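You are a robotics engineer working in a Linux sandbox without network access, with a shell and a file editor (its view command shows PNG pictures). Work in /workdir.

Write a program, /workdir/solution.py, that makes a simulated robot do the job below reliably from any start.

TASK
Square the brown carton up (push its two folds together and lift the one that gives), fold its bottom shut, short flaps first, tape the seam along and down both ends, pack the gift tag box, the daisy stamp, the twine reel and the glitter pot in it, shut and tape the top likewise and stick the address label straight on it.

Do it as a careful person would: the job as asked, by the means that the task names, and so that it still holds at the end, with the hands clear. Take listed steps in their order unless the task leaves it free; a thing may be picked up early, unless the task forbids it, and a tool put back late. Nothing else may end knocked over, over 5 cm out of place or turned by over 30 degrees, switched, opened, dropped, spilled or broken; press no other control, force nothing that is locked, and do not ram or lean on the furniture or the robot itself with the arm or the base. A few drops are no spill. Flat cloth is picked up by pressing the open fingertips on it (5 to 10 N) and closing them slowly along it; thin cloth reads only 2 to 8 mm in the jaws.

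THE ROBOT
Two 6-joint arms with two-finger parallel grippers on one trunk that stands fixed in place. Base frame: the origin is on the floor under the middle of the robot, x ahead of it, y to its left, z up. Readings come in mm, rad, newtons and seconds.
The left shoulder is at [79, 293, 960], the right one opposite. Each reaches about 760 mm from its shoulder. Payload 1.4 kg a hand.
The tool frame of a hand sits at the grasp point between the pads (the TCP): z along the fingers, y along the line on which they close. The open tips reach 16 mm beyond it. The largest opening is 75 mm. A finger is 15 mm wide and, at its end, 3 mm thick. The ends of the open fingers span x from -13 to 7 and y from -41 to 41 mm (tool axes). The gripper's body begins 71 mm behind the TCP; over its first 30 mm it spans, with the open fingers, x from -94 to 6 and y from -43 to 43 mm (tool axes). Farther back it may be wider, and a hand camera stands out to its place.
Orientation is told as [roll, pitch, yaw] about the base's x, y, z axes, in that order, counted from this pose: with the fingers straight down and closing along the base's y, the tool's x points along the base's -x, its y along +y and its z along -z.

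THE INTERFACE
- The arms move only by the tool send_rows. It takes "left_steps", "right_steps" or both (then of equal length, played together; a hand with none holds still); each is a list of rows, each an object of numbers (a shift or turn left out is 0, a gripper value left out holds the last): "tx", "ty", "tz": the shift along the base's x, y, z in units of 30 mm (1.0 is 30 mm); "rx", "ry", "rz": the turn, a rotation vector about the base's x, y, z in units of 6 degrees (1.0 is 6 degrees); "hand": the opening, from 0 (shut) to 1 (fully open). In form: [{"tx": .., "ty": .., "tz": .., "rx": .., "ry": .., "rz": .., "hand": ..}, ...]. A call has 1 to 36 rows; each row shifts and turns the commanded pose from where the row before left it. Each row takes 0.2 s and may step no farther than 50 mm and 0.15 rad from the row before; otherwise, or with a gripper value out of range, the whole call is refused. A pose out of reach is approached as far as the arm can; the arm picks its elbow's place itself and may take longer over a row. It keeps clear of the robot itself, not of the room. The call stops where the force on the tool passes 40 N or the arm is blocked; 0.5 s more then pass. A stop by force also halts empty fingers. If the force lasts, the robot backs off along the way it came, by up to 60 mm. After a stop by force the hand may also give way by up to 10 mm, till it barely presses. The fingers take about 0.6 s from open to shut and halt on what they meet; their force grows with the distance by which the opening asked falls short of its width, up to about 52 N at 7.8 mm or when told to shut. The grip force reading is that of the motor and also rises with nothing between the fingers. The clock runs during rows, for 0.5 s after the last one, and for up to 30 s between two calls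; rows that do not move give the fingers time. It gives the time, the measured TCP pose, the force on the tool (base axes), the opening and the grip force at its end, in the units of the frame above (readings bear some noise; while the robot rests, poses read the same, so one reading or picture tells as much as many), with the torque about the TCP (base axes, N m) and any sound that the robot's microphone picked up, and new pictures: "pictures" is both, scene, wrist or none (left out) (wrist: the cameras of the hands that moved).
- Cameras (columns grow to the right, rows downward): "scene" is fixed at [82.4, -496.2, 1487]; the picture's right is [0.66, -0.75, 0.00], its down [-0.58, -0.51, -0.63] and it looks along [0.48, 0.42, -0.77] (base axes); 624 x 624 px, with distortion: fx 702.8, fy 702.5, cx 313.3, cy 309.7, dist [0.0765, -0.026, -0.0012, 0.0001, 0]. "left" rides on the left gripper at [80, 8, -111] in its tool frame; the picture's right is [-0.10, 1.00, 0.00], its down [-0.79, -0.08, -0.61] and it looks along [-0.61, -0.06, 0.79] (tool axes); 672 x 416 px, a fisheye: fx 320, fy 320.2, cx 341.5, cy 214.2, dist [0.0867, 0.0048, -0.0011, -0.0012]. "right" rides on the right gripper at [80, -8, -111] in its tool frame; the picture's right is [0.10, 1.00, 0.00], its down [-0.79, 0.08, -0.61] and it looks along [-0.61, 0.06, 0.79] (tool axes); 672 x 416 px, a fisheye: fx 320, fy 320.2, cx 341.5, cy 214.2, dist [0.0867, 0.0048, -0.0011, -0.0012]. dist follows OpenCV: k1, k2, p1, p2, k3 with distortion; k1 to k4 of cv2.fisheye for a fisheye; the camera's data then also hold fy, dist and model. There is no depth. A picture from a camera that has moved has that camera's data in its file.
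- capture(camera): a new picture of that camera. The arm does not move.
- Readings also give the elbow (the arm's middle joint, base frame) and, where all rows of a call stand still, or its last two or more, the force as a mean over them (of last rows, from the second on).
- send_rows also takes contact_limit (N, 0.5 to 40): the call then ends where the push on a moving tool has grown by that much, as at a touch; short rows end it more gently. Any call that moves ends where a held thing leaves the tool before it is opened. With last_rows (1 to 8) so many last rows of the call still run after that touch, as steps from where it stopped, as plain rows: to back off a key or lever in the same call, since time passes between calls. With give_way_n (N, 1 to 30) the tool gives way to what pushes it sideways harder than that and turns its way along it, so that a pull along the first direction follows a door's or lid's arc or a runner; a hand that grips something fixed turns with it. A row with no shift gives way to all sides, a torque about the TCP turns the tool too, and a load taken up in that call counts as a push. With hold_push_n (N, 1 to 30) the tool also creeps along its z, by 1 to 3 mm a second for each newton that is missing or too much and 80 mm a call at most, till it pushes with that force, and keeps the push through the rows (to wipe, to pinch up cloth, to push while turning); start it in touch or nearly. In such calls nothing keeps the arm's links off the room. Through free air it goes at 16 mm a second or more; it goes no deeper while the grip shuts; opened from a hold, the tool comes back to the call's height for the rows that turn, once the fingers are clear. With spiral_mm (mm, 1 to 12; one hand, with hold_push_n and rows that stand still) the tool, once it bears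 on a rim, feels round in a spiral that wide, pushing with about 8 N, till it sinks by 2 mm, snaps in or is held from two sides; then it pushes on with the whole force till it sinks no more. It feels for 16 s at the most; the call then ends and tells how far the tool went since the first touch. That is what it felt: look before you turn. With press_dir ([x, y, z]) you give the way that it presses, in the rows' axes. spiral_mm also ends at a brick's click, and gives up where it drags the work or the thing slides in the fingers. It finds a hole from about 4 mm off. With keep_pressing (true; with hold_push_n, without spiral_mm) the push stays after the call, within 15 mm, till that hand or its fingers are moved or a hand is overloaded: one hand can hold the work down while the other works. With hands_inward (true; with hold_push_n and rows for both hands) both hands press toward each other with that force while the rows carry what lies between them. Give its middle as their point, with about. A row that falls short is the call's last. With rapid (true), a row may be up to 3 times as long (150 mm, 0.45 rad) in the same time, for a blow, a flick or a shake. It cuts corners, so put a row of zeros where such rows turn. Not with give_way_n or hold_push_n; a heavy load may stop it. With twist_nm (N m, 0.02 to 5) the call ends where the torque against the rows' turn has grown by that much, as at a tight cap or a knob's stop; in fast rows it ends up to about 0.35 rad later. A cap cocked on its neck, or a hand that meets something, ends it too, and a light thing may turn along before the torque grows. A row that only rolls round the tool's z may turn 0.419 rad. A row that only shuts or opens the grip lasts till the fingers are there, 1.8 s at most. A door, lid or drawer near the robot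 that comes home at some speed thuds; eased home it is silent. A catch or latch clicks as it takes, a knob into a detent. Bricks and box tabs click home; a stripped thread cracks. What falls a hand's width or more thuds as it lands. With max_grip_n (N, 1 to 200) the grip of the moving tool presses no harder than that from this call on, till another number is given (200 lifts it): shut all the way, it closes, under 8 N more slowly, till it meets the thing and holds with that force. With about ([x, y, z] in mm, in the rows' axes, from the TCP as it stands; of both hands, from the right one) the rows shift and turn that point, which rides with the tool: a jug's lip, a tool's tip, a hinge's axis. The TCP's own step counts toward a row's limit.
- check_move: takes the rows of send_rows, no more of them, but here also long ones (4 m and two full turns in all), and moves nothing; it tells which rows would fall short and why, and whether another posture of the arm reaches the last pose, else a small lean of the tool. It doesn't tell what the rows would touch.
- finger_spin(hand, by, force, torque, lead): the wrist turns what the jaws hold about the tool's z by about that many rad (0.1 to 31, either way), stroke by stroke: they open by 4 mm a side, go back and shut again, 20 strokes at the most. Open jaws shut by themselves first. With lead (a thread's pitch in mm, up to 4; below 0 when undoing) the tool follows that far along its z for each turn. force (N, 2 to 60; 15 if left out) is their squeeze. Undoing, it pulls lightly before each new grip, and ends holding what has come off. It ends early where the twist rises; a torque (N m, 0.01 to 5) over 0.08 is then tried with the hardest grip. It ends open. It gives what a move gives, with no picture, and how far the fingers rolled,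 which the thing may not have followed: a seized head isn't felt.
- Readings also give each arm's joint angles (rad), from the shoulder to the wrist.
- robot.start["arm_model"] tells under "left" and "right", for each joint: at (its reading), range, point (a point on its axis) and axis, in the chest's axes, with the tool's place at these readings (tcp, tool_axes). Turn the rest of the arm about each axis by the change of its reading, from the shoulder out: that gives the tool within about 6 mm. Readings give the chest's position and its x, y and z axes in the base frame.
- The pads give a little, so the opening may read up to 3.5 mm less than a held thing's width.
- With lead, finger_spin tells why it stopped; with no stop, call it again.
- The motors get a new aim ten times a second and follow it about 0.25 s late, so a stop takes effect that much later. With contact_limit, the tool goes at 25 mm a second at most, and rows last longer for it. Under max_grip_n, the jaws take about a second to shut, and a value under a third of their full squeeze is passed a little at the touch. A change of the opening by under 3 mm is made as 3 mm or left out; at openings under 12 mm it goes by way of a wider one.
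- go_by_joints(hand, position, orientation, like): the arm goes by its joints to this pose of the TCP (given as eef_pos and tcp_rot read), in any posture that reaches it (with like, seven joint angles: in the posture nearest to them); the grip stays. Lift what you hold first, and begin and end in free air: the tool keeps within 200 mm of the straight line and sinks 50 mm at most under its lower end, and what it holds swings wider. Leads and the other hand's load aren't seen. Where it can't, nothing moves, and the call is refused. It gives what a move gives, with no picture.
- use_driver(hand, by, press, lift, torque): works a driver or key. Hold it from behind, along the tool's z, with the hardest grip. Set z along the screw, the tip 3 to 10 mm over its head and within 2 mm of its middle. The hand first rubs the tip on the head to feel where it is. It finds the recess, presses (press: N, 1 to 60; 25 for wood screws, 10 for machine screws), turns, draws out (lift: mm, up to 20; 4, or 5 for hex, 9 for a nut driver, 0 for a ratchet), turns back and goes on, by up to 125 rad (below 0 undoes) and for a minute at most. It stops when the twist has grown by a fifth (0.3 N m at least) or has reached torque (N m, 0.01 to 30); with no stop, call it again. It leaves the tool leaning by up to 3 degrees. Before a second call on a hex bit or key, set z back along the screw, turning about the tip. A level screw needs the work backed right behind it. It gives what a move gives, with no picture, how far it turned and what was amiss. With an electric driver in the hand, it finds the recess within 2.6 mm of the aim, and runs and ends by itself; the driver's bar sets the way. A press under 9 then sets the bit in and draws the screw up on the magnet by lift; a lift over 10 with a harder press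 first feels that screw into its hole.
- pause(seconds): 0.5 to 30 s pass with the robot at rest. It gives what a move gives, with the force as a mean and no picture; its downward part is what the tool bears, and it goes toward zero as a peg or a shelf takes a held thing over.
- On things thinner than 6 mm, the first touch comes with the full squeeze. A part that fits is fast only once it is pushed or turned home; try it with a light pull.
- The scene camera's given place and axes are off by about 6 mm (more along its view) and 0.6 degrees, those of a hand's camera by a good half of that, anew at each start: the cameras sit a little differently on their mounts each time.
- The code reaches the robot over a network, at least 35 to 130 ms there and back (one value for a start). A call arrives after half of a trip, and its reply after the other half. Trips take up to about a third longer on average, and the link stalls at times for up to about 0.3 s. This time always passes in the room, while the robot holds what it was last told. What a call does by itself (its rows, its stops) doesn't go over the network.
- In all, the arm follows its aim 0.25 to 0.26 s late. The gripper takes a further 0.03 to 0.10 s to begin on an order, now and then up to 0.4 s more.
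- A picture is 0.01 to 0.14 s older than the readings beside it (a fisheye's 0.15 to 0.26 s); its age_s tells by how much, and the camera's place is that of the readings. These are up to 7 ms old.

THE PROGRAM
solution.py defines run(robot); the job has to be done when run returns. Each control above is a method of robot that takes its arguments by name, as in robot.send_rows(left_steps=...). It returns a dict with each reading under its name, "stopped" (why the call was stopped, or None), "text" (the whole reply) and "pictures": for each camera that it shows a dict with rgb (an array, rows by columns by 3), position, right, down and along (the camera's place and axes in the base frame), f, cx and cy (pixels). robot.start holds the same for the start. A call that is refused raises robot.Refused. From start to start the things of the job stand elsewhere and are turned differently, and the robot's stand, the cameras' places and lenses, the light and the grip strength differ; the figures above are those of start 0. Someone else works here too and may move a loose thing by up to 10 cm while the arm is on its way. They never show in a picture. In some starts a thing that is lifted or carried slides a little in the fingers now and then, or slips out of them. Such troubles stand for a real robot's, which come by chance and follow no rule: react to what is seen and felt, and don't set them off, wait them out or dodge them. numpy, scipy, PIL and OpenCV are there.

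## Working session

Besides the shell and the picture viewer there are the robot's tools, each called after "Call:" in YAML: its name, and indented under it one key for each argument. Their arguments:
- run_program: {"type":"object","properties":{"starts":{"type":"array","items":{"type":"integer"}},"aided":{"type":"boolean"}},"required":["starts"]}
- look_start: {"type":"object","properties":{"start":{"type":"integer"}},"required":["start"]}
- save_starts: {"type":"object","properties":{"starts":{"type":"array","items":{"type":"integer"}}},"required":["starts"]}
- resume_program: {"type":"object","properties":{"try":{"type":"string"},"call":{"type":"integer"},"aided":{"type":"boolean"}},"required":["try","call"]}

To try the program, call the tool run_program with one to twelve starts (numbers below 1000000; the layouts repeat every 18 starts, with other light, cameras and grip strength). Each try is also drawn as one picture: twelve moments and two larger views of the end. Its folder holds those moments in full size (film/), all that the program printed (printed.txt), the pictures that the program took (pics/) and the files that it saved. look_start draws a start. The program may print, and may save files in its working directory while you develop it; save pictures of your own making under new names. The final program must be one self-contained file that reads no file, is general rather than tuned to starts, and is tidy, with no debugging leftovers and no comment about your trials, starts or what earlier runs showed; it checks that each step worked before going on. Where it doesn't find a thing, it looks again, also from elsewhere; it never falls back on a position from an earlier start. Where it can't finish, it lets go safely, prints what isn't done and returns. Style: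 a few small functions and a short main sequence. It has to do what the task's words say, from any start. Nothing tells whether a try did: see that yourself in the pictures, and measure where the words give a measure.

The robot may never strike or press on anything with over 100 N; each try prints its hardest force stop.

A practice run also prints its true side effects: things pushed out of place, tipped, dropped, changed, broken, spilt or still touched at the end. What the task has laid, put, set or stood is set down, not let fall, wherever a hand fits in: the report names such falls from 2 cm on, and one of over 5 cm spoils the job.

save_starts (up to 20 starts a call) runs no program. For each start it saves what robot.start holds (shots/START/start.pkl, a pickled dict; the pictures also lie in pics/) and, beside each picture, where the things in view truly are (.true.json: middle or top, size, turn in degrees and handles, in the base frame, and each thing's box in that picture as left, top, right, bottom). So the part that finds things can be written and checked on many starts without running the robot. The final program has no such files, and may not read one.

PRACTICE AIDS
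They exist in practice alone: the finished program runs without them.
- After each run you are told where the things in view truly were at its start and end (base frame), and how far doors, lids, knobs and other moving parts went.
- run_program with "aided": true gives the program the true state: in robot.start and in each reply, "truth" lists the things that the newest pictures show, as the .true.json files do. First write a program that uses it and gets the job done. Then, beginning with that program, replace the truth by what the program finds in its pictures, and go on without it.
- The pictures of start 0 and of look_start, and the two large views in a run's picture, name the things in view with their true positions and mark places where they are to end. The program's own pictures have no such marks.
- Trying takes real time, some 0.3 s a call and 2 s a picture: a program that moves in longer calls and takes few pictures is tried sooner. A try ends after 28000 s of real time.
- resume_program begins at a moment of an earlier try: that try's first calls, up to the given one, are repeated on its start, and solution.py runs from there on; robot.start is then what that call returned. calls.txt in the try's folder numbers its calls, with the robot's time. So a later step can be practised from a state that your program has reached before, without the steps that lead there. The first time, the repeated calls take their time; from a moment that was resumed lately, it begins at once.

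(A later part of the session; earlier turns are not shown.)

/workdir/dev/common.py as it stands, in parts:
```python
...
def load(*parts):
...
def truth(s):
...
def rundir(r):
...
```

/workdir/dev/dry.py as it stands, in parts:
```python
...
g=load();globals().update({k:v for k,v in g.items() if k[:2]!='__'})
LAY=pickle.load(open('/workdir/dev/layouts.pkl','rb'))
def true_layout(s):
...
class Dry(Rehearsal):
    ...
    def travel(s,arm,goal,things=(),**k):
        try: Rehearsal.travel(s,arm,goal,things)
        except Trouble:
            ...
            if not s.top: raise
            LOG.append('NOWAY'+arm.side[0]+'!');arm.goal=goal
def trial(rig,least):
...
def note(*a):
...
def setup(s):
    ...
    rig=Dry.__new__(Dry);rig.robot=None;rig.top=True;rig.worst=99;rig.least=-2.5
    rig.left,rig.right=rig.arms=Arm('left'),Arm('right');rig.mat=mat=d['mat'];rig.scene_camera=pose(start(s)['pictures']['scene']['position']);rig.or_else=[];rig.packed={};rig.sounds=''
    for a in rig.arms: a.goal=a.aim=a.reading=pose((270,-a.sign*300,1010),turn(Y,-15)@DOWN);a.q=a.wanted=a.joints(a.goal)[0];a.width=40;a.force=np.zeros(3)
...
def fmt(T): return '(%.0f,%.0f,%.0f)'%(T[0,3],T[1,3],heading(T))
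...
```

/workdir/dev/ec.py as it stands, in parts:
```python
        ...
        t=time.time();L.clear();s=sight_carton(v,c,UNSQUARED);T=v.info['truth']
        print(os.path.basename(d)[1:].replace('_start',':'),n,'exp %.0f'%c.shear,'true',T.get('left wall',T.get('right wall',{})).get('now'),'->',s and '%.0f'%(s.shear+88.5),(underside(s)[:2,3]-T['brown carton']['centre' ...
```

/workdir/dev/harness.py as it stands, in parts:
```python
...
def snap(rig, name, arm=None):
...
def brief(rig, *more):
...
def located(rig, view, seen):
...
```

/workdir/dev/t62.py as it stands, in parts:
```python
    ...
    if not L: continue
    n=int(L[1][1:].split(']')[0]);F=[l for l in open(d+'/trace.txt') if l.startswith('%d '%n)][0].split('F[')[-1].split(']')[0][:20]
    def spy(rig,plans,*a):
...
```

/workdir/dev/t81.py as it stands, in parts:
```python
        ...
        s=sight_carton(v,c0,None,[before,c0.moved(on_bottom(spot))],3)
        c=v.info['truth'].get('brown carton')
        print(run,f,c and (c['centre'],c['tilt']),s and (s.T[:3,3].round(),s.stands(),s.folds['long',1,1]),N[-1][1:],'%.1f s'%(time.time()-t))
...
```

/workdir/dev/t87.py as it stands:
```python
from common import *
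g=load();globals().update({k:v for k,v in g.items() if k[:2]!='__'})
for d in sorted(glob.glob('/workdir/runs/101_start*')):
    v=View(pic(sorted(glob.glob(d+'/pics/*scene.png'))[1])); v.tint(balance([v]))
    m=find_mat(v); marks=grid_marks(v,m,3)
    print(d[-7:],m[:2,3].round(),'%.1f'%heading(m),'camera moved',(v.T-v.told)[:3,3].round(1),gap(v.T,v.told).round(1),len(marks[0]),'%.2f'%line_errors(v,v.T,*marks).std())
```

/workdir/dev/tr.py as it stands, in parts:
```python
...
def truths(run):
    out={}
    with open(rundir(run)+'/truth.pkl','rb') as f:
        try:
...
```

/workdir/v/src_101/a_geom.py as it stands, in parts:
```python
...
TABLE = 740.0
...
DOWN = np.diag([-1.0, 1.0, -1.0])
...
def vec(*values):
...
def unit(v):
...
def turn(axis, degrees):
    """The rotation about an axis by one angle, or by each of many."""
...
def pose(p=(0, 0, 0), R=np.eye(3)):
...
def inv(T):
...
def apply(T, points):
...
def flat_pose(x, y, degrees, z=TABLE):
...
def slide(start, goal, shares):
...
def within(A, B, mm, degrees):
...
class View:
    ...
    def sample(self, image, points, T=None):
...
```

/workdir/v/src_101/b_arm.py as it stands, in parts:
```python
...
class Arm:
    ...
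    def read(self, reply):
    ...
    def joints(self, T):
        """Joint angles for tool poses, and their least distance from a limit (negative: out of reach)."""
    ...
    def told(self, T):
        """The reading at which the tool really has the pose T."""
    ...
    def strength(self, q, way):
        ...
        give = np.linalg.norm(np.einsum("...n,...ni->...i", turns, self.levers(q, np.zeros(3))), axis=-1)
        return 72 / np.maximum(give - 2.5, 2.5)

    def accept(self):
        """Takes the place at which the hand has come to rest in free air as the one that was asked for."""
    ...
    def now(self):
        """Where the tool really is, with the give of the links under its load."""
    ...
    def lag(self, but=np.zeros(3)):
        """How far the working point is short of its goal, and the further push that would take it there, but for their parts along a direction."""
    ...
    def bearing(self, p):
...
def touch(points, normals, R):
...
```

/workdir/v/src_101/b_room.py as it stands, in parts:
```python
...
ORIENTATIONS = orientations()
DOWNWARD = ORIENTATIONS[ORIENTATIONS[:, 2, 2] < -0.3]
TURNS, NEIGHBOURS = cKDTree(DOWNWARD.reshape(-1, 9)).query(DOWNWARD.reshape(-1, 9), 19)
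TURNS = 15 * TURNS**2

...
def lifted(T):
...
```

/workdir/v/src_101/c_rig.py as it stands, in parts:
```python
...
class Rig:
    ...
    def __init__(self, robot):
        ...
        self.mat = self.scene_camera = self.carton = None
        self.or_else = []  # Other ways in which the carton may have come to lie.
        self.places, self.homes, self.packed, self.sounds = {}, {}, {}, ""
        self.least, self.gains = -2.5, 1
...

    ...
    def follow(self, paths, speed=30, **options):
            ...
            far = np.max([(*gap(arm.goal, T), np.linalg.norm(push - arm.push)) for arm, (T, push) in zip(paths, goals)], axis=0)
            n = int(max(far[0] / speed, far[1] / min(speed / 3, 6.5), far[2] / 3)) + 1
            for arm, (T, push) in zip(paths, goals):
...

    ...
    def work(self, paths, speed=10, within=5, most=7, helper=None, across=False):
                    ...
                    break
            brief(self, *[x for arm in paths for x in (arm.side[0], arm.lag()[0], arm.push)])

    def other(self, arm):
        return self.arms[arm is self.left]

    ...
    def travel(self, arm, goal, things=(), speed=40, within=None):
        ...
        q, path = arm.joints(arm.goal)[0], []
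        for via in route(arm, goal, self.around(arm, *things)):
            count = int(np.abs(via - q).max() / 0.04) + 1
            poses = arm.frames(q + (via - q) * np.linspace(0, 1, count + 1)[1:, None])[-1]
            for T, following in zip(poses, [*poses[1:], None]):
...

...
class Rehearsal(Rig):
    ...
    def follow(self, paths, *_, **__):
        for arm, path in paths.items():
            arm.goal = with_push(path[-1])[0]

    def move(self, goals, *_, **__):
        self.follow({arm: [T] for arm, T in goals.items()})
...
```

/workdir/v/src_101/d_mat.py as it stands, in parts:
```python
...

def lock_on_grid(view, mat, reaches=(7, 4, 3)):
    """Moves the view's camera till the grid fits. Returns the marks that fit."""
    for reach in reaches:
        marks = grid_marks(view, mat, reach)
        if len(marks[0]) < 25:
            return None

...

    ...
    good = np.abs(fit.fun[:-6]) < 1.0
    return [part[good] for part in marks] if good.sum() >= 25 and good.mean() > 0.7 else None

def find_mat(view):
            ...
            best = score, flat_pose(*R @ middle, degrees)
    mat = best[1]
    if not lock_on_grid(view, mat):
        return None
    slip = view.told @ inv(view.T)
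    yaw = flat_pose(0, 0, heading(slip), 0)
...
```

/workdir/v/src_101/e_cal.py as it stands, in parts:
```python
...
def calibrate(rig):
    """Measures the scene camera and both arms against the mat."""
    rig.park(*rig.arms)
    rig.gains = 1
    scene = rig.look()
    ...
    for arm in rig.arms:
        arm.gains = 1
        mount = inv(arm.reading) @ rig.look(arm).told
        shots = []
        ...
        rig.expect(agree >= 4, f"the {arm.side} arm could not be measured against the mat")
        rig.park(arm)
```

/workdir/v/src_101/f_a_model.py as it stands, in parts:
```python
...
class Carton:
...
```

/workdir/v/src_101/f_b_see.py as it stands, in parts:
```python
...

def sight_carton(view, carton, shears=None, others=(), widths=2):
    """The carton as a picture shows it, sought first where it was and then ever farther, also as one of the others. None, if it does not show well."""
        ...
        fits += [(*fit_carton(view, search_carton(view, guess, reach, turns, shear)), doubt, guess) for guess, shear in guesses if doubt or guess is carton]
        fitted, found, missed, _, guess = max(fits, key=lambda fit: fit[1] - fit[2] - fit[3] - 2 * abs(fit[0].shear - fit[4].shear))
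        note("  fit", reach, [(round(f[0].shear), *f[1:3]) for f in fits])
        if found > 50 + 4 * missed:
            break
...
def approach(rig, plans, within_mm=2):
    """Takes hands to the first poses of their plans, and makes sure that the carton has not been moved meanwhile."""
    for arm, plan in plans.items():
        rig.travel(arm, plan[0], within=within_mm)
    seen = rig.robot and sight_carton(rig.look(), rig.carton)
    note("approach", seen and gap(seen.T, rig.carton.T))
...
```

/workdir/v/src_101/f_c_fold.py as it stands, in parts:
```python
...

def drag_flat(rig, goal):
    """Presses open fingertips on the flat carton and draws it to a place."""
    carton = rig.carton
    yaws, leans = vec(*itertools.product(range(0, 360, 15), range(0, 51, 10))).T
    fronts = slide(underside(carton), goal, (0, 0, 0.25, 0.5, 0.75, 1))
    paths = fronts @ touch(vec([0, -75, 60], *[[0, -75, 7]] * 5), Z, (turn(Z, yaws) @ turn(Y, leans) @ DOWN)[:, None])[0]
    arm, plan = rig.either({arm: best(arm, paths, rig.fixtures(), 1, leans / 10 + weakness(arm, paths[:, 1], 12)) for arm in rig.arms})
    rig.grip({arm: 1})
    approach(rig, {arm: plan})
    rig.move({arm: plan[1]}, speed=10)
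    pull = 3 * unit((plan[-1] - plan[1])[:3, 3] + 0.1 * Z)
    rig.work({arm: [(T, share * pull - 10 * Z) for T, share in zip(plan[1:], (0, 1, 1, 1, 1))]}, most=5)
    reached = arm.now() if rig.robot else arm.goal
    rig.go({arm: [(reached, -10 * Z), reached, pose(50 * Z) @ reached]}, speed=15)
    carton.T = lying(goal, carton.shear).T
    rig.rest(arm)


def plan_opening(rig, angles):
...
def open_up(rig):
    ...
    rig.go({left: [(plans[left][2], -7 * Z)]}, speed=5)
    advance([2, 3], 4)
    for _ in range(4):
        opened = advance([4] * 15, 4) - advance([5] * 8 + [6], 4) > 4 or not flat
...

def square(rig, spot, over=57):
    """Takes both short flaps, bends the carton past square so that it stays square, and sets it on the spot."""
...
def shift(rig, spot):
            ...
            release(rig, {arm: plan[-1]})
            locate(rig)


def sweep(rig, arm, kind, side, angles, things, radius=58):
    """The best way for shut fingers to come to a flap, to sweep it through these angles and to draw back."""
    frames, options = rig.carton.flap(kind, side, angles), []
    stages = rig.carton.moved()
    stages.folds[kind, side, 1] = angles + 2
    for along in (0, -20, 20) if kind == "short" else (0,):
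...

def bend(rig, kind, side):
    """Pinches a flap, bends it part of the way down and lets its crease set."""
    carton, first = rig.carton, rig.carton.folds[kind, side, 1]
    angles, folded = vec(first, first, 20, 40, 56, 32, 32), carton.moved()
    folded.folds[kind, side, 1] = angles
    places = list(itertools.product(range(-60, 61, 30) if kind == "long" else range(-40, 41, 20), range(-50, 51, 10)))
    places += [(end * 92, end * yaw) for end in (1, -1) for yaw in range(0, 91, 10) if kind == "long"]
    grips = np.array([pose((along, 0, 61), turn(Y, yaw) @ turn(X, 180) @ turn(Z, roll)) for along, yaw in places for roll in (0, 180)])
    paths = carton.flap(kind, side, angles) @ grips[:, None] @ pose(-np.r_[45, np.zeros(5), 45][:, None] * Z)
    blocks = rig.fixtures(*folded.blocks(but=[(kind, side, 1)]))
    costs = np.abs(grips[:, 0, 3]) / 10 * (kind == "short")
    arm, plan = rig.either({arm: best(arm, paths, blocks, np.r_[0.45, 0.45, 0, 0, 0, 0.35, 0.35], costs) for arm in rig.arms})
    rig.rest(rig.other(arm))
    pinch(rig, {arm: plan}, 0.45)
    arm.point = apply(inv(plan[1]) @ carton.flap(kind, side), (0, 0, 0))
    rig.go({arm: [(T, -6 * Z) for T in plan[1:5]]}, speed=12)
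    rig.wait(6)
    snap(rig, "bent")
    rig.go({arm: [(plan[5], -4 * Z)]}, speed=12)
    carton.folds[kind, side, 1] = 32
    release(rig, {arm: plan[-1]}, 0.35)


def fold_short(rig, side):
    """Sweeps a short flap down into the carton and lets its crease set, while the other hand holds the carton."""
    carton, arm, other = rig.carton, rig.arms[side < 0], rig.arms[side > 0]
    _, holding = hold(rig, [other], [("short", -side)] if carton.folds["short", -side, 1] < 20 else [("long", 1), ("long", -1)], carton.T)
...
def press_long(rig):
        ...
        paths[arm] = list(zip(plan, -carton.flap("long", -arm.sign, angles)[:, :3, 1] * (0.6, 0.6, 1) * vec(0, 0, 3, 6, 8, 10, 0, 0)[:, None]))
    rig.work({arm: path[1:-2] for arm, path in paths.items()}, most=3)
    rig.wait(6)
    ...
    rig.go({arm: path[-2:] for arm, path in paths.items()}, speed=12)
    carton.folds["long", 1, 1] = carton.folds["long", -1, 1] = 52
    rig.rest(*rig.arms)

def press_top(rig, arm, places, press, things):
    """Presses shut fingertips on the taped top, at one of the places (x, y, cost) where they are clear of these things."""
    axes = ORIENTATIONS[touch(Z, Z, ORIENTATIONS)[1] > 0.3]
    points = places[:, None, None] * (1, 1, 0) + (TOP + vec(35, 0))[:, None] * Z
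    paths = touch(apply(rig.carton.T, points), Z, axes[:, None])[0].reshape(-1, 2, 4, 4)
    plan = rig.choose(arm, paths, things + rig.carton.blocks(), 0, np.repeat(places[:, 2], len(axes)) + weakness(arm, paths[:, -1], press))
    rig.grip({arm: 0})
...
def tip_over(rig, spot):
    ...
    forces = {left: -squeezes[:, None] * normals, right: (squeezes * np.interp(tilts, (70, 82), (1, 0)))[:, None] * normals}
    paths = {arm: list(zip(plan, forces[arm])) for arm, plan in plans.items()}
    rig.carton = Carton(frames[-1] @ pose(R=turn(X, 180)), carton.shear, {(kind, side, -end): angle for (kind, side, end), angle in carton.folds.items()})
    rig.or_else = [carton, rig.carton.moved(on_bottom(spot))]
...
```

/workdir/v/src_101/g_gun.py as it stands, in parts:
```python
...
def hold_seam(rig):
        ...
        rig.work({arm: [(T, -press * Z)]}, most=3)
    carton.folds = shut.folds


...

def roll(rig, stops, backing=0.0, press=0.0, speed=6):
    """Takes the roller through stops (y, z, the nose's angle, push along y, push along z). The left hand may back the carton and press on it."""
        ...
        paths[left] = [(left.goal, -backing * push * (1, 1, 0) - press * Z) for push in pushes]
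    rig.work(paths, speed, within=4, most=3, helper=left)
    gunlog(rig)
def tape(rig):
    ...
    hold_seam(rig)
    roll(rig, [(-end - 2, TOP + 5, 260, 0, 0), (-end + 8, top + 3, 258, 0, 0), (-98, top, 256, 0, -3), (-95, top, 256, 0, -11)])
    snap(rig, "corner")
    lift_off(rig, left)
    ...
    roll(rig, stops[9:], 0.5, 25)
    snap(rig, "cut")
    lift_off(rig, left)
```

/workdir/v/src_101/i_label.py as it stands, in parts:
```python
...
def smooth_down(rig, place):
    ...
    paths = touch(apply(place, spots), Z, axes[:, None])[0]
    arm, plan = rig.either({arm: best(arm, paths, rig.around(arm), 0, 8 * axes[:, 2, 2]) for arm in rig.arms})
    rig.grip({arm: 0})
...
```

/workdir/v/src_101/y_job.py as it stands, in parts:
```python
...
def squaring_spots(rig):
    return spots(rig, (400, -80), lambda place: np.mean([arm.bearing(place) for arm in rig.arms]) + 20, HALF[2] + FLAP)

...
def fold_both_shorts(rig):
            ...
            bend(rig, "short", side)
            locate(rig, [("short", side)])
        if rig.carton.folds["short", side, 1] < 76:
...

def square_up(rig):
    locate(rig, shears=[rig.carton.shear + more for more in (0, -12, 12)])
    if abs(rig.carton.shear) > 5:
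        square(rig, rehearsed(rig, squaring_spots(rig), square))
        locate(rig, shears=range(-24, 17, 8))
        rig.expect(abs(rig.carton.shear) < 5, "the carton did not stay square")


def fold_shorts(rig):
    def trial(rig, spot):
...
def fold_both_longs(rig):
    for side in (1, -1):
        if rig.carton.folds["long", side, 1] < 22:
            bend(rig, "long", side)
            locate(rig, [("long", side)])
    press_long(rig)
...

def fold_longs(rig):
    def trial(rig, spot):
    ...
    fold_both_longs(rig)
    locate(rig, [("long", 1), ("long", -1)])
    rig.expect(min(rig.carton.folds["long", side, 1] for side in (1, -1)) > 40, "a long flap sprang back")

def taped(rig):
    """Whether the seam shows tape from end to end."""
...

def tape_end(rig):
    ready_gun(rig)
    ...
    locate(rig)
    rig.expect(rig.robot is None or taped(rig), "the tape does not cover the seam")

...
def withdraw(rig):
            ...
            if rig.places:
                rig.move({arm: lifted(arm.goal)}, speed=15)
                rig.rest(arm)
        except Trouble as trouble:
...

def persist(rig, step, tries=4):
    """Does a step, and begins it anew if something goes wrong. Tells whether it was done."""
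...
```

```bash
cd /workdir; cat > /tmp/e1.py <<'E'
import sys; sys.path.insert(0,'/workdir/dev'); from ed import *
sub('b_arm.py','return 72 / np.maximum(give - 2.5, 2.5)','return 60 / np.maximum(give - 3.1, 2.05)')
# rig
sub('c_rig.py','''        self.or_else = []  # Other ways in which the carton may have come to lie.
''','''        self.or_else, self.unsure = [], []  # Other ways in which the carton may have come to lie, and flaps to be measured anew.
''')
sub('c_rig.py','far[2] / 3)) + 1','far[2] / min(speed / 2.5, 3))) + 1')
sub('c_rig.py','''            brief(self, *[x''','''            self.expect(all(np.linalg.norm(short) < 45 for short, _ in lags.values()), "a hand has lost its work")
            brief(self, *[x''')
fn('c_rig.py','park','''
    def park(self, arm, out=0):
        self.travel(arm, pose(arm.base, turn(Z, -arm.sign * out)) @ pose((210, 0, 50), turn(Y, -15) @ DOWN), speed=45)
''')
sub('c_rig.py','''            arm.goal = with_push(path[-1])[0]
''','''            arm.goal = with_push(path[-1])[0]
            arm.q = arm.joints(arm.told(arm.goal))[0]
''')
sub('c_rig.py','''self.around(arm, *things))
        arm.goal = goal
''','''self.around(arm, *things))
        self.move({arm: goal})
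''')
# mat
sub('d_mat.py','''    return [part[good] for part in marks] if good.sum() >= 25 and good.mean() > 0.7 else None''',
'''    return good.sum() if good.mean() > 0.7 and fit.fun[:-6][good].std() < 0.33 else 0''')
sub('d_mat.py','Returns the marks that fit.','Returns at how many marks it does.')
sub('d_mat.py','''        if len(marks[0]) < 25:
            return None''','''        if len(marks[0]) < 25:
            return 0''')
sub('d_mat.py','''    mat = best[1]
    if not lock_on_grid(view, mat):
        return None
''','''    for degrees, shift in itertools.product((0, -2, 2, -4, 4), ((0, 0), (7, 0), (-7, 0), (0, 7), (0, -7))):
        view.T, mat = view.told, best[1] @ flat_pose(*shift, degrees, 0)
        if lock_on_grid(view, mat) > 100:
            break
    else:
        return None
''')
sub('e_cal.py','''    rig.park(*rig.arms)
''','''    rig.park(rig.right, 90)
    rig.park(rig.left)
''')
sub('e_cal.py','''        arm.gains = 1
''','''        rig.park(arm)
        arm.gains = 1
''')
# seeing
sub('f_b_see.py','''def sight_carton(''','''def tape_shown(view, carton):
    """How much of the shut seams shows tape, less how much of them shows none: 1 for a whole seam."""
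    seams = vec(*itertools.product((-10, 10), range(-95, 96, 10), (1, -1)))
    points = apply(carton.T, seams * (1, 1, TOP + 2))
    shown = vec(*[carton.folds["long", 1, end] == 90 for end in seams[:, 2]]) * ~hidden(view.T[:3, 3], points, carton.blocks())
    return 2 * np.mean(shown * view.sample((2 * np.float32(coloured(view, (15, 45), (0.62, 1))) - 1) * view.clear, points[None]))


def sight_carton(''')
sub('f_b_see.py','''        fitted, found, missed, _, guess = max(fits, key=lambda fit: fit[1] - fit[2] - fit[3] - 2 * abs(fit[0].shear - fit[4].shear))
''','''        fitted, found, missed, _, guess = max(fits, key=lambda fit: fit[1] - fit[2] - fit[3] - 2 * abs(fit[0].shear - fit[4].shear)
                                              + (75 * tape_shown(view, fit[0]) if others else 0))
''')
fn('f_b_see.py','locate','''
def locate(rig, shears=()):
    """Measures where the carton is, and how the flaps stand that have been worked on. If an arm is in the way, the free hands go aside first."""
    if rig.robot is None:
        return
    for aside in (False, True):
        rig.rest(*[arm for arm in rig.arms if aside and arm.taken_at is None])
        view = rig.look()
        seen = sight_carton(view, rig.carton, shears or [rig.carton.shear + more for more in (0, -15, 15)[:1 + 2 * aside]], rig.or_else, 2 + aside)
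        if seen and (aside or view.sample(view.clear, apply(seen.T, HALF * vec(*itertools.product((-1, 0, 1), repeat=3)))[None]).mean() > 0.6 + 0.2 * bool(rig.unsure)):
            break
    rig.expect(seen, "the carton is not to be seen as it should stand")
    for kind, side in rig.unsure:
        seen.folds[kind, side, 1] = flap_angle(view, seen, kind, side)
    rig.or_else, rig.unsure = [], []
    located(rig, view, seen)
    vars(rig.carton).update(vars(seen))
''')
sub('f_b_see.py','''    for arm, plan in plans.items():
        rig.travel(arm, plan[0], within=within_mm)
''','''    first, *others = plans
    rig.rest(*[arm for arm in others if room_left(first, first.joints(plans[first][0])[0], arm_blocks(arm)) < 25])
    for arm, plan in plans.items():
        rig.travel(arm, plan[0], within=within_mm)
''')
fn('f_c_fold.py','drag_flat','''
def drag_flat(rig, goal):
    """Presses a hand on each half of the flat carton and draws it to a place."""
    fronts, plans, others = slide(underside(rig.carton), goal, (0, 0, 0.25, 0.5, 0.75, 1)), {}, []
    for arm in rig.arms:
        points = vec(*[[(x, -75 - arm.sign * y, z) for z in (50, 7, 7, 7, 7, 7)] for x, y in ((0, 105), (-40, 105), (-40, 65))])
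        paths = (fronts @ touch(points[:, None], Z, STEEP[:, None])[0]).reshape(-1, 6, 4, 4)
        plans[arm] = rig.choose(arm, paths, others, 0, 2 * weakness(arm, paths[:, 1], 10) + np.repeat((0, 1, 3), len(STEEP)))
        others = [(T, half + 15) for T, half in arm_blocks(arm, plans[arm], 0)]
    rig.grip({arm: 0 for arm in rig.arms})
    approach(rig, plans)
    rig.move({arm: plan[1] for arm, plan in plans.items()}, speed=10)
    pulls = {arm: 2 * unit((plan[-1] - plan[1])[:3, 3] + 0.1 * Z) for arm, plan in plans.items()}
    rig.work({arm: [(T, share * pulls[arm] - 7 * Z) for T, share in zip(plan[1:], (0, 1, 1, 1, 1))] for arm, plan in plans.items()}, most=4)
    rig.go({arm: [(arm.now(), -7 * Z), arm.now(), pose(45 * Z) @ arm.now()] for arm in rig.arms}, speed=15)
    rig.carton.T = lying(goal, rig.carton.shear).T
    rig.rest(*rig.arms)
''')
sub('b_room.py','''DOWNWARD = ORIENTATIONS[ORIENTATIONS[:, 2, 2] < -0.3]
''','''DOWNWARD = ORIENTATIONS[ORIENTATIONS[:, 2, 2] < -0.3]
STEEP = ORIENTATIONS[touch(Z, Z, ORIENTATIONS)[1] > 0.3]
''')
sub('f_c_fold.py','''    axes = ORIENTATIONS[touch(Z, Z, ORIENTATIONS)[1] > 0.3]
''','')
sub('f_c_fold.py','''points), Z, axes[:, None])[0].reshape(-1, 2, 4, 4)''','''points), Z, STEEP[:, None])[0].reshape(-1, 2, 4, 4)''')
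sub('f_c_fold.py','np.repeat(places[:, 2], len(axes))','np.repeat(places[:, 2], len(STEEP))')
sub('i_label.py','''    axes = ORIENTATIONS[touch(Z, Z, ORIENTATIONS)[1] > 0.3]
    paths = touch(apply(place, spots), Z, axes[:, None])[0]''','''    paths = touch(apply(place, spots), Z, STEEP[:, None])[0]''')
sub('i_label.py','8 * axes[:, 2, 2]','8 * STEEP[:, 2, 2]')
sub('f_c_fold.py','''    advance([2, 3], 4)
''','''    note("left tip", left.lag()[0])
    plans[left][2:, 2, 3] -= np.clip(left.lag()[0][2], -4, 4)
    advance([2, 3], 4)
''')
sub('f_c_fold.py','def square(rig, spot, over=57):','def square(rig, spot):')
sub('f_c_fold.py','''    carton = rig.carton
    shears = np.r_[[carton.shear] * 2''','''    carton, over = rig.carton, -57 * np.sign(rig.carton.shear)
    shears = np.r_[[carton.shear] * 2''')
fn('f_c_fold.py','bend','''
def bend(rig, kind, side):
    """Pinches a flap, bends it part of the way down and lets its crease set."""
    carton, first = rig.carton, rig.carton.folds[kind, side, 1]
    angles, folded = vec(first, first, 20, 40, 56, 32, 32), carton.moved()
    folded.folds[kind, side, 1] = angles
    places = list(itertools.product(range(-60, 61, 30) if kind == "long" else range(-40, 41, 20), range(-50, 51, 10), [61]))
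    places += [(end * along, end * yaw, height) for end, along, yaw, height in itertools.product((1, -1), (92, 100), range(0, 101, 5), (50, 61, 68)) if kind == "long"]
    grips = np.array([pose((along, 0, height), turn(Y, yaw) @ turn(X, 180) @ turn(Z, roll)) for along, yaw, height in places for roll in (0, 180)])
    paths = carton.flap(kind, side, angles) @ grips[:, None] @ pose(-np.r_[38, np.zeros(5), 38][:, None] * Z)
    blocks = rig.fixtures(*folded.blocks(but=[(kind, side, 1)]))
    costs = np.abs(grips[:, 0, 3]) / 10 * (kind == "short") + np.abs(grips[:, 2, 3] - 61) / 4 + (np.abs(grips[:, 0, 3]) > 95)
    plans = {arm: best(arm, paths, blocks, np.r_[0.45, 0.45, 0, 0, 0, 0.35, 0.35], costs) for arm in rig.arms}
    if rig.packed and carton.folds[kind, -side, 1] < 20 and all(mark < 1 for _, mark, _ in plans.values()):
        return fold_down(rig, kind, side)
    arm, plan = rig.either(plans)
    rig.rest(rig.other(arm))
    pinch(rig, {arm: plan}, 0.45)
    arm.point = apply(inv(plan[1]) @ carton.flap(kind, side), (0, 0, 0))
    rig.worked_on({(kind, side): 32})
    rig.go({arm: [(T, -6 * Z) for T in plan[1:5]]}, speed=12)
    rig.wait(6)
    snap(rig, "bent")
    rig.go({arm: [(plan[5], -4 * Z)]}, speed=12)
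    release(rig, {arm: plan[-1]}, 0.35)
''')
fn('f_c_fold.py','fold_short','''
def fold_down(rig, kind, side):
    """Sweeps a flap down and lets its crease set, while the other hand holds the carton."""
    carton, arm, other = rig.carton, rig.arms[side < 0], rig.arms[side > 0]
    _, holding = hold(rig, [other], [(kind, -side)] if carton.folds[kind, -side, 1] < 20 else [("long", 1), ("long", -1)], carton.T)
    first, (most, *back), firmness = carton.folds[kind, side, 1], *(((150, 112, 90), 1) if kind == "short" else ((75, 56, 42), 1.4))
    angles = np.r_[first, np.linspace(first, most, int(most / 15 - first // 15)), back]
    plan = sweep(rig, arm, kind, side, angles, arm_blocks(other))
    rig.grip({arm: 0})
    rig.travel(arm, plan[0], within=2)
    pushes = -carton.flap(kind, side, angles)[:, :3, 1] * firmness * np.interp(angles - first, (0, 15 + first, 90), (0, 3.5, 4.5))[:, None]
    backing = 2 * carton.wall(kind, side)[:3, 1] * (first < 20) - pushes * (1, 1, 0) - 13 * Z
    rig.worked_on({(kind, side): back[-1] - 2})
    rig.work({arm: list(zip(plan, pushes))[1:-2], other: [(other.goal, push) for push in backing[1:-2]]}, within=7, helper=other)
    rig.wait(5)
    snap(rig, "folded")
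    rig.go({arm: plan[-2:], other: [other.goal] * 2}, speed=12)
    rig.rest(arm)
    release(rig, {other: holding[-1]})
''')
sub('c_rig.py','''    def other(self, arm):''','''    def worked_on(self, angles):
        """Notes the angles at which upper flaps should come to rest."""
        self.carton.folds.update({(*flap, 1): angle for flap, angle in angles.items()})
        self.unsure = list(angles)

    def other(self, arm):''')
sub('f_c_fold.py','''    rig.work({arm: path[1:-2] for arm, path in paths.items()}, most=3)''','''    rig.worked_on({("long", 1): 52, ("long", -1): 52})
    rig.work({arm: path[1:-2] for arm, path in paths.items()}, most=3)''')
sub('f_c_fold.py','''    carton.folds["long", 1, 1] = carton.folds["long", -1, 1] = 52
''','')
sub('f_c_fold.py','''    paths = {arm: list(zip(plan, forces[arm])) for arm, plan in plans.items()}
    rig.carton = Carton(''','''    for _ in range(2):
        rig.go({arm: [(plan[3], forces[arm][3])] for arm, plan in plans.items()}, speed=10)
        play = (left.lag()[0] - right.lag()[0]) @ normals[0]
        note("play", play)
        plans[left][2:-1, :3, 3] -= np.clip(play, 0, 8) * normals[2:-1]
    paths = {arm: list(zip(plan, forces[arm])) for arm, plan in plans.items()}
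    rig.carton = Carton(''')
# gun
sub('g_gun.py','''    carton.folds = shut.folds
''','''    carton.folds, rig.unsure = shut.folds, [("long", 1), ("long", -1)]
''')
sub('g_gun.py','def roll(rig, stops, backing=0.0, press=0.0, speed=6):','def roll(rig, stops, backing=0.0, press=0.0, speed=6, most=3):')
sub('g_gun.py','within=4, most=3, helper=left)','within=4, most=most, helper=left)')
sub('g_gun.py','''    roll(rig, [(-end - 2, TOP + 5, 260, 0, 0), (-end + 8, top + 3, 258, 0, 0), (-98, top, 256, 0, -3), (-95, top, 256, 0, -11)])
''','''    roll(rig, [(-end - 2, TOP + 5, 260, 0, 0), (-end + 8, top + 3, 258, 0, 0), (-99, top + 1, 256, 1, -1), (-91, top, 255, 1, -4), (-89, top, 255, 0.5, -11)], most=5)
''')
sub('g_gun.py','''    snap(rig, "cut")
''','''    snap(rig, "cut")
    rig.unsure = []
''')
# job
sub('y_job.py','''    return spots(rig, (400, -80), lambda place: np.mean([arm.bearing(place) for arm in rig.arms]) + 20, HALF[2] + FLAP)''',
'''    sign = near_arm(rig).sign
    return spots(rig, (400, -80 * sign), lambda place: np.mean([arm.bearing(place) for arm in rig.arms]) + 20 * sign, HALF[2] + FLAP)''')
sub('y_job.py','locate(rig, [("short", side)])','locate(rig)',2)
sub('y_job.py','fold_short(rig, side)','fold_down(rig, "short", side)')
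sub('y_job.py','locate(rig, [("long", side)])','locate(rig)')
sub('y_job.py','locate(rig, [("long", 1), ("long", -1)])','locate(rig)')
sub('y_job.py','''    for side in (1, -1):
        if rig.carton.folds["long", side, 1] < 22:''','''    for side in (-1, 1):
        if rig.carton.folds["long", side, 1] < 22:''')
sub('y_job.py','''def square_up(rig):
''','''def square_up(rig):
    def trial(rig, spot):
        square(rig, spot)
        fold_both_shorts(rig)

''')
sub('y_job.py','squaring_spots(rig), square))','squaring_spots(rig), trial, 1))')
sub('y_job.py','''    locate(rig)
    arm = near_arm(rig)
    options = spots(rig, (400, -80 * arm.sign), lambda place: arm.bearing(place) - 20 * arm.sign, rig.carton.T[2, 3] - TABLE)
    shift(rig, rehearsed(rig, [rig.carton.T] * within(rig.carton.T, options[0], 80, 30) + options, trial, 0.5))
''','''    locate(rig)
    if abs(rig.carton.shear) > 8 and not any(angle > 20 for angle in rig.carton.folds.values()):
        square_up(rig)
    arm = near_arm(rig)
    options = spots(rig, (400, -80 * arm.sign), lambda place: arm.bearing(place) - 20 * arm.sign, rig.carton.T[2, 3] - TABLE)
    here = [rig.carton.T] * (not rig.packed or within(rig.carton.T, options[0], 80, 30))
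    shift(rig, rehearsed(rig, here + options, trial, 0.5 if rig.packed else -0.5))
''')
s=open('/workdir/src/y_job.py').read(); a=s.index('def taped('); b=s.index('def tape_end(')
open('/workdir/src/y_job.py','w').write(s[:a]+s[b:])
sub('y_job.py','rig.robot is None or taped(rig), ','rig.robot is None or tape_shown(rig.look(), rig.carton) > 0.4, ')
sub('y_job.py','''                rig.move({arm: lifted(arm.goal)}, speed=15)
''','''                rig.follow({arm: [lifted(arm.goal)]}, speed=15)
                arm.accept()
''')
sub('y_job.py','def persist(rig, step, tries=4)','def persist(rig, step, tries=5)')
sub('/workdir/dev/dry.py','rig.or_else=[];','rig.or_else=[];rig.unsure=[];')
sub('/workdir/dev/dry.py',"LOG.append('NOWAY'+arm.side[0]+'!');arm.goal=goal","LOG.append('NOWAY'+arm.side[0]+'!');s.move({arm:goal})")
sub('/workdir/dev/dry.py',"Rehearsal.travel(s,arm,goal,things)","Rehearsal.travel(s,arm,goal,things)")
E
python3 /tmp/e1.py; grep -n "shears=" src/*.py; sed -n '/^def lock_hand_view/,$p' src/d_mat.py; cat dev/common.py | head -40
```

```text
src/f_b_see.py:119:def sight_carton(view, carton, shears=None, others=(), widths=2):
src/f_b_see.py:133:def locate(rig, shears=()):
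src/y_job.py:77:    locate(rig, shears=UNSQUARED)
src/y_job.py:82:        locate(rig, shears=UNSQUARED)
src/y_job.py:90:        locate(rig, shears=UNSQUARED[1:])
src/y_job.py:111:    locate(rig, shears=[rig.carton.shear + more for more in (0, -12, 12)])
src/y_job.py:114:        locate(rig, shears=range(-24, 17, 8))
def lock_hand_view(view, mat):
    """Finds a hand camera's true pose from the mat's lines, but for a shift by whole cells. Tells whether they fit."""
    marks = catch_grid(view, mat, 8) and lock_on_grid(view, mat, (5, 3, 3))
    return marks and len(marks[0]) > 60 and line_errors(view, view.T, *marks).std() < 0.33
import sys,glob,pickle,json,os
sys.path.insert(0,'/workdir')
def load(*parts):
    import types
    m=sys.modules['job']=types.ModuleType('job');g=m.__dict__
    for f in sorted(glob.glob('/workdir/src/*.py')):
        if not parts or os.path.basename(f)[0] in parts:
            exec(compile(open(f).read(),f,'exec'),g)
    return g
import numpy as np,cv2
def start(s): return pickle.load(open(f'/workdir/shots/{s}/start.pkl','rb'))
def truth(s):
    seen={}
    for c in ['scene','left','right']:
        for t in json.load(open(f'/workdir/shots/{s}/pics/000_{c}.true.json'))['things']: seen[t['name']]=t
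    return seen
def pic(path):
    d=json.load(open(path[:-4]+'.json')); d['rgb']=cv2.imread(path)[...,::-1].copy(); return d
def save(name,im,f=1):
    if im.ndim==2: im=np.dstack([im]*3)
    if f!=1: im=cv2.resize(im,None,fx=f,fy=f,interpolation=cv2.INTER_CUBIC if f>1 else cv2.INTER_AREA)
    cv2.imwrite('/workdir/v/'+name+'.png',np.clip(im,0,255).astype(np.uint8)[...,::-1])
def grid(ims,cols):
    h=max(i.shape[0] for i in ims);w=max(i.shape[1] for i in ims)
    ims=[np.pad(i if i.ndim==3 else np.dstack([i]*3),((0,h-i.shape[0]),(0,w-i.shape[1]),(0,0))) for i in ims]
    while len(ims)%cols: ims.append(ims[0]*0)
    return np.vstack([np.hstack(ims[i:i+cols]) for i in range(0,len(ims),cols)])
np.set_printoptions(precision=2,suppress=True,linewidth=160)
def lastrun(): return sorted(glob.glob('/workdir/runs/*'),key=os.path.getmtime)[-1]
def snapview(View,run,k):
    d=lastrun() if run=='last' else '/workdir/runs/'+run
    s=pickle.load(open(sorted(glob.glob(d+'/s_*.pkl'))[k],'rb')); v=View.__new__(View); v.__dict__.update(s['view']); v.info=s; return v
def rundir(r):
    r,s=(str(r).split(':')+['*'])[:2]
    return sorted(glob.glob('/workdir/runs/%s_start%s'%('*' if r=='last' else '%03d'%int(r),s)),key=os.path.getmtime)[-1]
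def loadview(g,f):
    s=pickle.load(open(f,'rb'));v=g['View'].__new__(g['View']);vars(v).update(s['view']);v.info=s
    v.rgb=cv2.imdecode(v.rgb,1)[...,::-1].copy();v.clear=np.float32(cv2.imdecode(v.clear,0)/255);return v
```

```bash
cd /workdir; python3 - <<'E'
import sys; sys.path.insert(0,'/workdir/dev'); from ed import *
sub('d_mat.py','''    marks = catch_grid(view, mat, 8) and lock_on_grid(view, mat, (5, 3, 3))
    return marks and len(marks[0]) > 60 and line_errors(view, view.T, *marks).std() < 0.33''','''    return catch_grid(view, mat, 8) and lock_on_grid(view, mat, (5, 3, 3)) > 60''')
E
cd dev; OMP_NUM_THREADS=1 python3 t87.py & FROM=2 TO=5 OMP_NUM_THREADS=1 timeout 400 python3 d1.py 5,13,14; wait
```

```text
start18 [ 541. -135.] 0.1 camera moved [-2.   4.4  2.9] [5.7 0.9] 244 0.06
start19 [ 415. -121.] 0.0 camera moved [3.  3.4 1.9] [4.9 0.8] 213 0.10
start20 [ 456. -136.] 1.0 camera moved [-20.9   8.8 -19.4] [29.9  3.1] 135 0.43
start21 [ 532. -145.] -0.6 camera moved [-1.1 -1.4  4.3] [4.6 0.3] 233 0.08
start22 [ 589. -194.] 0.1 camera moved [-1.4 -1.2  8.2] [8.4 0.3] 339 0.08
start26 [ 484. -184.] 0.6 camera moved [-0.3  2.8  3.7] [4.6 0.4] 321 0.12
start27 [ 470. -132.] 0.2 camera moved [-1.5  6.2  2.3] [6.8 0.9] 281 0.08
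start28 [ 382. -147.] 0.2 camera moved [-0.4 -1.2 -2.8] [3.  0.2] 223 0.14
start30 [434. -91.] -0.0 camera moved [-0.3  1.8  8.3] [8.5 0.4] 220 0.07
start31 [551. 206.] 45.0 camera moved [-5.3 -2.1  9.9] [11.5  0.9] 259 0.07
start33 [ 570. -185.] 0.2 camera moved [ 4.  -2.7 12.9] [13.8  0.7] 246 0.06
start35 [ 474. -193.] 0.2 camera moved [0.9 1.4 7.9] [8.1 0.3] 227 0.08
13 |2erect <3:0.2> l9 r5 <0:0.2> r4 l0 S29/23,-0.28,-0.17 r1  |3stand <0:6.9> l7  |4square_up TROUBLE there is no place where the hands can do the work cpu21
5 |2erect <13:-0.1> l9 r7 <1:-0.1> r6 l0 S29/21,-0.28,-0.17 r-0! t24 |3stand <0:6.0> l6  |4square_up TROUBLE there is no place where the hands can do the work cpu34
14 |2erect <13:-0.1> l9 r7 <1:-0.1> r6 l0 S29/21,-0.28,-0.17 r-0! t22 |3stand <0:5.9> l6  |4square_up TROUBLE there is no place where the hands can do the work cpu31
```

```bash
cd /workdir; python3 - <<'E'
import sys; sys.path.insert(0,'/workdir/dev'); from ed import *
sub('d_mat.py','def lock_on_grid(view, mat, reaches=(7, 4, 3)):','def lock_on_grid(view, mat, reaches, scatter):')
sub('d_mat.py','Returns at how many marks it does.','Returns at how many marks it does, if they scatter by less than so many pixels.')
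sub('d_mat.py','[good].std() < 0.33 else 0','[good].std() < scatter else 0')
sub('d_mat.py','lock_on_grid(view, mat) > 100','lock_on_grid(view, mat, (7, 4, 3), 0.2) > 100')
sub('d_mat.py','lock_on_grid(view, mat, (5, 3, 3)) > 60','lock_on_grid(view, mat, (5, 3, 3), 0.33) > 60')
E
cd dev; cat > t91.py <<'E'
from dry import *
s=int(sys.argv[1])
rig=setup(s); vars(rig).update(pickle.load(open(f'/tmp/dry_{s}_4.pkl','rb')))
M=inv(rig.mat); z=rig.carton.T[2,3]
print('standing',fmt(rig.carton.T),fmt(M@rig.carton.T))
rig.rest(*rig.arms)
def mark(t,f):
    t.worst=99
    try: f(t); return '%5.1f          '%t.worst
    except Trouble as e: return '%5.0f@%-9s'%(t.worst,'/'.join([x.name[:4] for x in traceback.extract_tb(e.__traceback__)][3:5]))
for x in (-160,-125):
  for y in range(-60,121,45):
    p=apply(rig.mat,(x,y,0))
    for h in (-12,0,12,24):
        T=flat_pose(p[0],p[1],h,z)
        t=trial(rig,-2.5); t.carton.T=T@pose(R=turn(Z,-t.carton.shear/3)); a=mark(t,lambda t:square(t,T))
        t=trial(rig,-2.5); t.carton.T=T; t.carton.shear=0.; b=mark(t,lambda t:fold_both_shorts(t))
        print(x,y,fmt(T),'L%.0f R%.0f'%(h-rig.left.bearing(p),h-rig.right.bearing(p)),'sq',a,'fold',b,flush=True)
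E
export OMP_NUM_THREADS=1; (python3 t87.py | grep start20; timeout 280 python3 t91.py 13 > /tmp/t91_13) & timeout 280 python3 t91.py 5 > /tmp/t91_5; wait; paste /tmp/t91_5 /tmp/t91_13
```

```text
start20 [432. -85.] -0.4 camera moved [-2.2 -5.4  3.9] [7.  0.8] 183 0.12
standing (468,145,9) (-150,20,-35)	standing (432,116,7) (-140,20,-38)
-160 -60 (517,81,-12) L14 R-52 sq   -77@adop/adop fold  -0.4          	-160 -60 (475,46,-12) L19 R-52 sq   -54@adop/adop fold  -0.4          
-160 -60 (517,81,0) L26 R-40 sq   -58@adop/adop fold    -8@bend/eith	-160 -60 (475,46,0) L31 R-40 sq   1.4           fold    -8@bend/eith
-160 -60 (517,81,12) L38 R-28 sq   1.5           fold   -14@bend/eith	-160 -60 (475,46,12) L43 R-28 sq  -1.1           fold    -8@bend/eith
-160 -60 (517,81,24) L50 R-16 sq  -0.8           fold    -8@bend/eith	-160 -60 (475,46,24) L55 R-16 sq  -1.0           fold    -8@bend/eith
-160 -15 (485,113,-12) L12 R-56 sq   -82@adop/adop fold   0.6          	-160 -15 (443,77,-12) L18 R-57 sq   -71@adop/adop fold   0.6          
-160 -15 (485,113,0) L24 R-44 sq   -63@adop/adop fold  -0.4          	-160 -15 (443,77,0) L30 R-45 sq    -5@adop/adop fold  -0.4          
-160 -15 (485,113,12) L36 R-32 sq    -3@adop/adop fold    -8@bend/eith	-160 -15 (443,77,12) L42 R-33 sq    -3@adop/adop fold    -8@bend/eith
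-160 -15 (485,113,24) L48 R-20 sq   0.9           fold   -12@bend/eith	-160 -15 (443,77,24) L54 R-21 sq    -6@adop/adop fold   -12@bend/eith
-160 30 (454,145,-12) L10 R-60 sq   -82@adop/adop fold   0.6          	-160 30 (411,109,-12) L17 R-61 sq   -74@adop/adop fold   0.6          
-160 30 (454,145,0) L22 R-48 sq   -71@adop/adop fold   0.5          	-160 30 (411,109,0) L29 R-49 sq   -34@adop/adop fold  -0.4          
-160 30 (454,145,12) L34 R-36 sq   -21@adop/adop fold    -8@bend/eith	-160 30 (411,109,12) L41 R-37 sq    -4@adop/adop fold    -8@bend/eith
-160 30 (454,145,24) L46 R-24 sq   0.4           fold   -13@bend/eith	-160 30 (411,109,24) L53 R-25 sq    -8@adop/adop fold    -8@bend/eith
-160 75 (422,177,-12) L7 R-65 sq   -91@adop/adop fold   1.8          	-160 75 (379,141,-12) L14 R-66 sq   -76@adop/adop fold   0.6          
-160 75 (422,177,0) L19 R-53 sq   -80@adop/adop fold   0.6          	-160 75 (379,141,0) L26 R-54 sq   -68@adop/adop fold   0.2          
-160 75 (422,177,12) L31 R-41 sq   -61@adop/adop fold  -0.4          	-160 75 (379,141,12) L38 R-42 sq    -4@adop/adop fold    -8@bend/eith
-160 75 (422,177,24) L43 R-29 sq    -6@adop/adop fold    -8@bend/eith	-160 75 (379,141,24) L50 R-30 sq   -10@adop/adop fold   -13@bend/eith
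-160 120 (390,209,-12) L3 R-69 sq   -98@adop/adop fold   2.0          	-160 120 (347,173,-12) L12 R-71 sq   -75@adop/adop fold   2.3          
-160 120 (390,209,0) L15 R-57 sq   -84@adop/adop fold   0.6          	-160 120 (347,173,0) L24 R-59 sq   -72@adop/adop fold   0.6          
-160 120 (390,209,12) L27 R-45 sq   -72@adop/adop fold  -0.2          	-160 120 (347,173,12) L36 R-47 sq   -30@adop/adop fold  -0.4          
-160 120 (390,209,24) L39 R-33 sq   -17@adop/adop fold    -8@bend/eith	-160 120 (347,173,24) L48 R-35 sq    -9@adop/adop fold   -10@bend/eith
-125 -60 (542,106,-12) L10 R-52 sq   -90@adop/adop fold  -0.4          	-125 -60 (500,71,-12) L16 R-52 sq   -67@adop/adop fold  -0.4          
-125 -60 (542,106,0) L22 R-40 sq   -77@adop/adop fold    -8@bend/eith	-125 -60 (500,71,0) L28 R-40 sq    -4@adop/adop fold    -8@bend/eith
-125 -60 (542,106,12) L34 R-28 sq   -56@adop/adop fold   -14@bend/eith	-125 -60 (500,71,12) L40 R-28 sq  -0.1           fold   -13@bend/eith
-125 -60 (542,106,24) L46 R-16 sq  -0.6           fold   -14@bend/eith	-125 -60 (500,71,24) L52 R-16 sq    -4@adop/adop fold    -8@bend/eith
-125 -15 (510,137,-12) L8 R-56 sq   -91@adop/adop fold   0.4          	-125 -15 (468,102,-12) L14 R-57 sq   -73@adop/adop fold   0.6          
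-125 -15 (510,137,0) L20 R-44 sq   -82@adop/adop fold   -54@fold/swee	-125 -15 (468,102,0) L26 R-45 sq   -54@adop/adop fold  -0.4          
-125 -15 (510,137,12) L32 R-32 sq   -61@adop/adop fold    -8@bend/eith	-125 -15 (468,102,12) L38 R-33 sq    -3@adop/adop fold    -8@bend/eith
-125 -15 (510,137,24) L44 R-20 sq  -1.8           fold   -13@bend/eith	-125 -15 (468,102,24) L50 R-21 sq  -0.9           fold    -8@bend/eith
-125 30 (479,169,-12) L5 R-60 sq  -100@adop/adop fold   0.6          	-125 30 (436,134,-12) L12 R-61 sq   -77@adop/adop fold   0.6          
-125 30 (479,169,0) L17 R-48 sq   -89@adop/adop fold   -54@fold/swee	-125 30 (436,134,0) L24 R-49 sq   -61@adop/adop fold  -0.4          
-125 30 (479,169,12) L29 R-36 sq   -69@adop/adop fold    -4@fold/swee	-125 30 (436,134,12) L36 R-37 sq   -13@adop/adop fold    -8@bend/eith
-125 30 (479,169,24) L41 R-24 sq   -13@adop/adop fold    -4@fold/swee	-125 30 (436,134,24) L48 R-25 sq  -1.8           fold   -13@bend/eith
-125 75 (447,201,-12) L2 R-64 sq  -109@adop/adop fold    -3@fold/swee	-125 75 (404,166,-12) L9 R-66 sq   -81@adop/adop fold   2.0          
-125 75 (447,201,0) L14 R-52 sq   -90@adop/adop fold    -4@fold/swee	-125 75 (404,166,0) L21 R-54 sq   -71@adop/adop fold   0.6          
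-125 75 (447,201,12) L26 R-40 sq   -79@adop/adop fold    -4@fold/swee	-125 75 (404,166,12) L33 R-42 sq   -52@adop/adop fold  -0.4          
-125 75 (447,201,24) L38 R-28 sq   -58@adop/adop fold    -4@fold/swee	-125 75 (404,166,24) L45 R-30 sq  -1.7           fold   -10@bend/eith
-125 120 (415,233,-12) L-1 R-68 sq  -116@adop/adop fold    -3@fold/swee	-125 120 (372,197,-12) L6 R-70 sq   -87@adop/adop fold   2.1          
-125 120 (415,233,0) L11 R-56 sq   -99@adop/adop fold    -4@fold/swee	-125 120 (372,197,0) L18 R-58 sq   -81@adop/adop fold   0.6          
-125 120 (415,233,12) L23 R-44 sq   -89@adop/adop fold    -4@fold/swee	-125 120 (372,197,12) L30 R-46 sq   -63@adop/adop fold  -0.4          
-125 120 (415,233,24) L35 R-32 sq   -68@adop/adop fold    -4@fold/swee	-125 120 (372,197,24) L42 R-34 sq    -9@adop/adop fold    -8@bend/eith
```

```bash
cd /workdir/dev; cat > t92.py <<'E'
from common import *
for r in sys.argv[1:]:
    d=rundir(r); T={}
    f=open(d+'/truth.pkl','rb')
    while True:
        try: n,t,tr=pickle.load(f)
        except EOFError: break
        T[n]={x['name'].replace('brown carton ',''):x for x in tr}
    out=[];last=None
    for l in open(d+'/trace.txt'):
        n=int(l.split()[0])
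        w=[x for x in l.split() if x.startswith(('square_up','fold_shorts','fold_longs'))]
        if w and n in T and 'left wall' in T[n]:
            a=round(T[n]['left wall']['now'])
            if a!=last: out.append('%s:%d'%('/'.join(x[:6] for x in w[0].split('/')[1:3]),a))
            last=a
        if 'tape_end' in l: break
    print(r,' '.join(out))
E
python3 t92.py 101:31 101:18 101:35 101:21 101:26 101:28 101:19
```

```text
101:31 locate/look:45 square/pinch:44 square:135 square:90 square/releas:89 shift/hold:88 shift:72
101:18 locate/look:43 square/pinch:44 square:135 square:89 square/releas:88 fold_b/bend:89 fold_b/bend:88 fold_b/bend:85 fold_b/fold_s:86 fold_b/fold_s:87 fold_b/bend:88 fold_b/bend:87 fold_b/fold_s:89 fold_b/fold_s:90 fold_b/fold_s:91 fold_b/fold_s:92 fold_b/fold_s:87 fold_b/bend:88 fold_b/press_:89 fold_b/press_:88
101:35 locate/look:46 square/pinch:47 square:135 square:89 square/releas:88 shift/releas:84 fold_b/bend:83 fold_b/bend:84 fold_b/bend:85 fold_b/bend:84 fold_b/fold_s:85 fold_b/fold_s:86 fold_b/fold_s:87 fold_b/bend:88 fold_b/bend:87 fold_b/fold_s:89 fold_b/fold_s:92 fold_b/fold_s:87 fold_b/bend:90 fold_b/bend:89
101:21 locate/look:42 square/pinch:41 square:135 square:88 shift/releas:84 fold_b/bend:83 fold_b/bend:85 fold_b/bend:84 fold_b/fold_s:86 fold_b/fold_s:87 fold_b/bend:88 fold_b/bend:87 fold_b/fold_s:88 fold_b/fold_s:89 fold_b/fold_s:87 fold_b/bend:88 fold_b/bend:87 fold_b/bend:88 fold_b/bend:89
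101:26 locate/look:40 square:135 square:89 square/releas:88 shift/releas:87 fold_b/bend:84 fold_b/bend:85 fold_b/bend:84 fold_b/fold_s:83 fold_b/fold_s:84 fold_b/fold_s:85 fold_b/fold_s:86 fold_b/fold_s:87 fold_b/bend:88 fold_b/bend:87 fold_b/fold_s:88 fold_b/fold_s:90 fold_b/fold_s:89 fold_b/fold_s:87 fold_b/bend:88 fold_b/bend:87 fold_b/bend:88 fold_b/press_:89 fold_b/press_:90 fold_b/press_:89
101:28 locate/look:38 square:135 square:88 shift/releas:86 fold_b/bend:84 fold_b/bend:85 fold_b/bend:84 fold_b/fold_s:86 fold_b/fold_s:87 fold_b/bend:88 fold_b/bend:87 fold_b/fold_s:89 fold_b/fold_s:90 fold_b/fold_s:92 fold_b/fold_s:87 fold_b/bend:88 fold_b/bend:87 fold_b/bend:88 fold_b/press_:87
101:19 locate/look:37 square:135 square:88 square/releas:87 shift/releas:86 fold_b/bend:83 fold_b/bend:85 fold_b/bend:84 fold_b/fold_s:85 fold_b/fold_s:87 fold_b/fold_s:88 fold_b/fold_s:92 fold_b/fold_s:87 fold_b/bend:88 fold_b/bend:89
```

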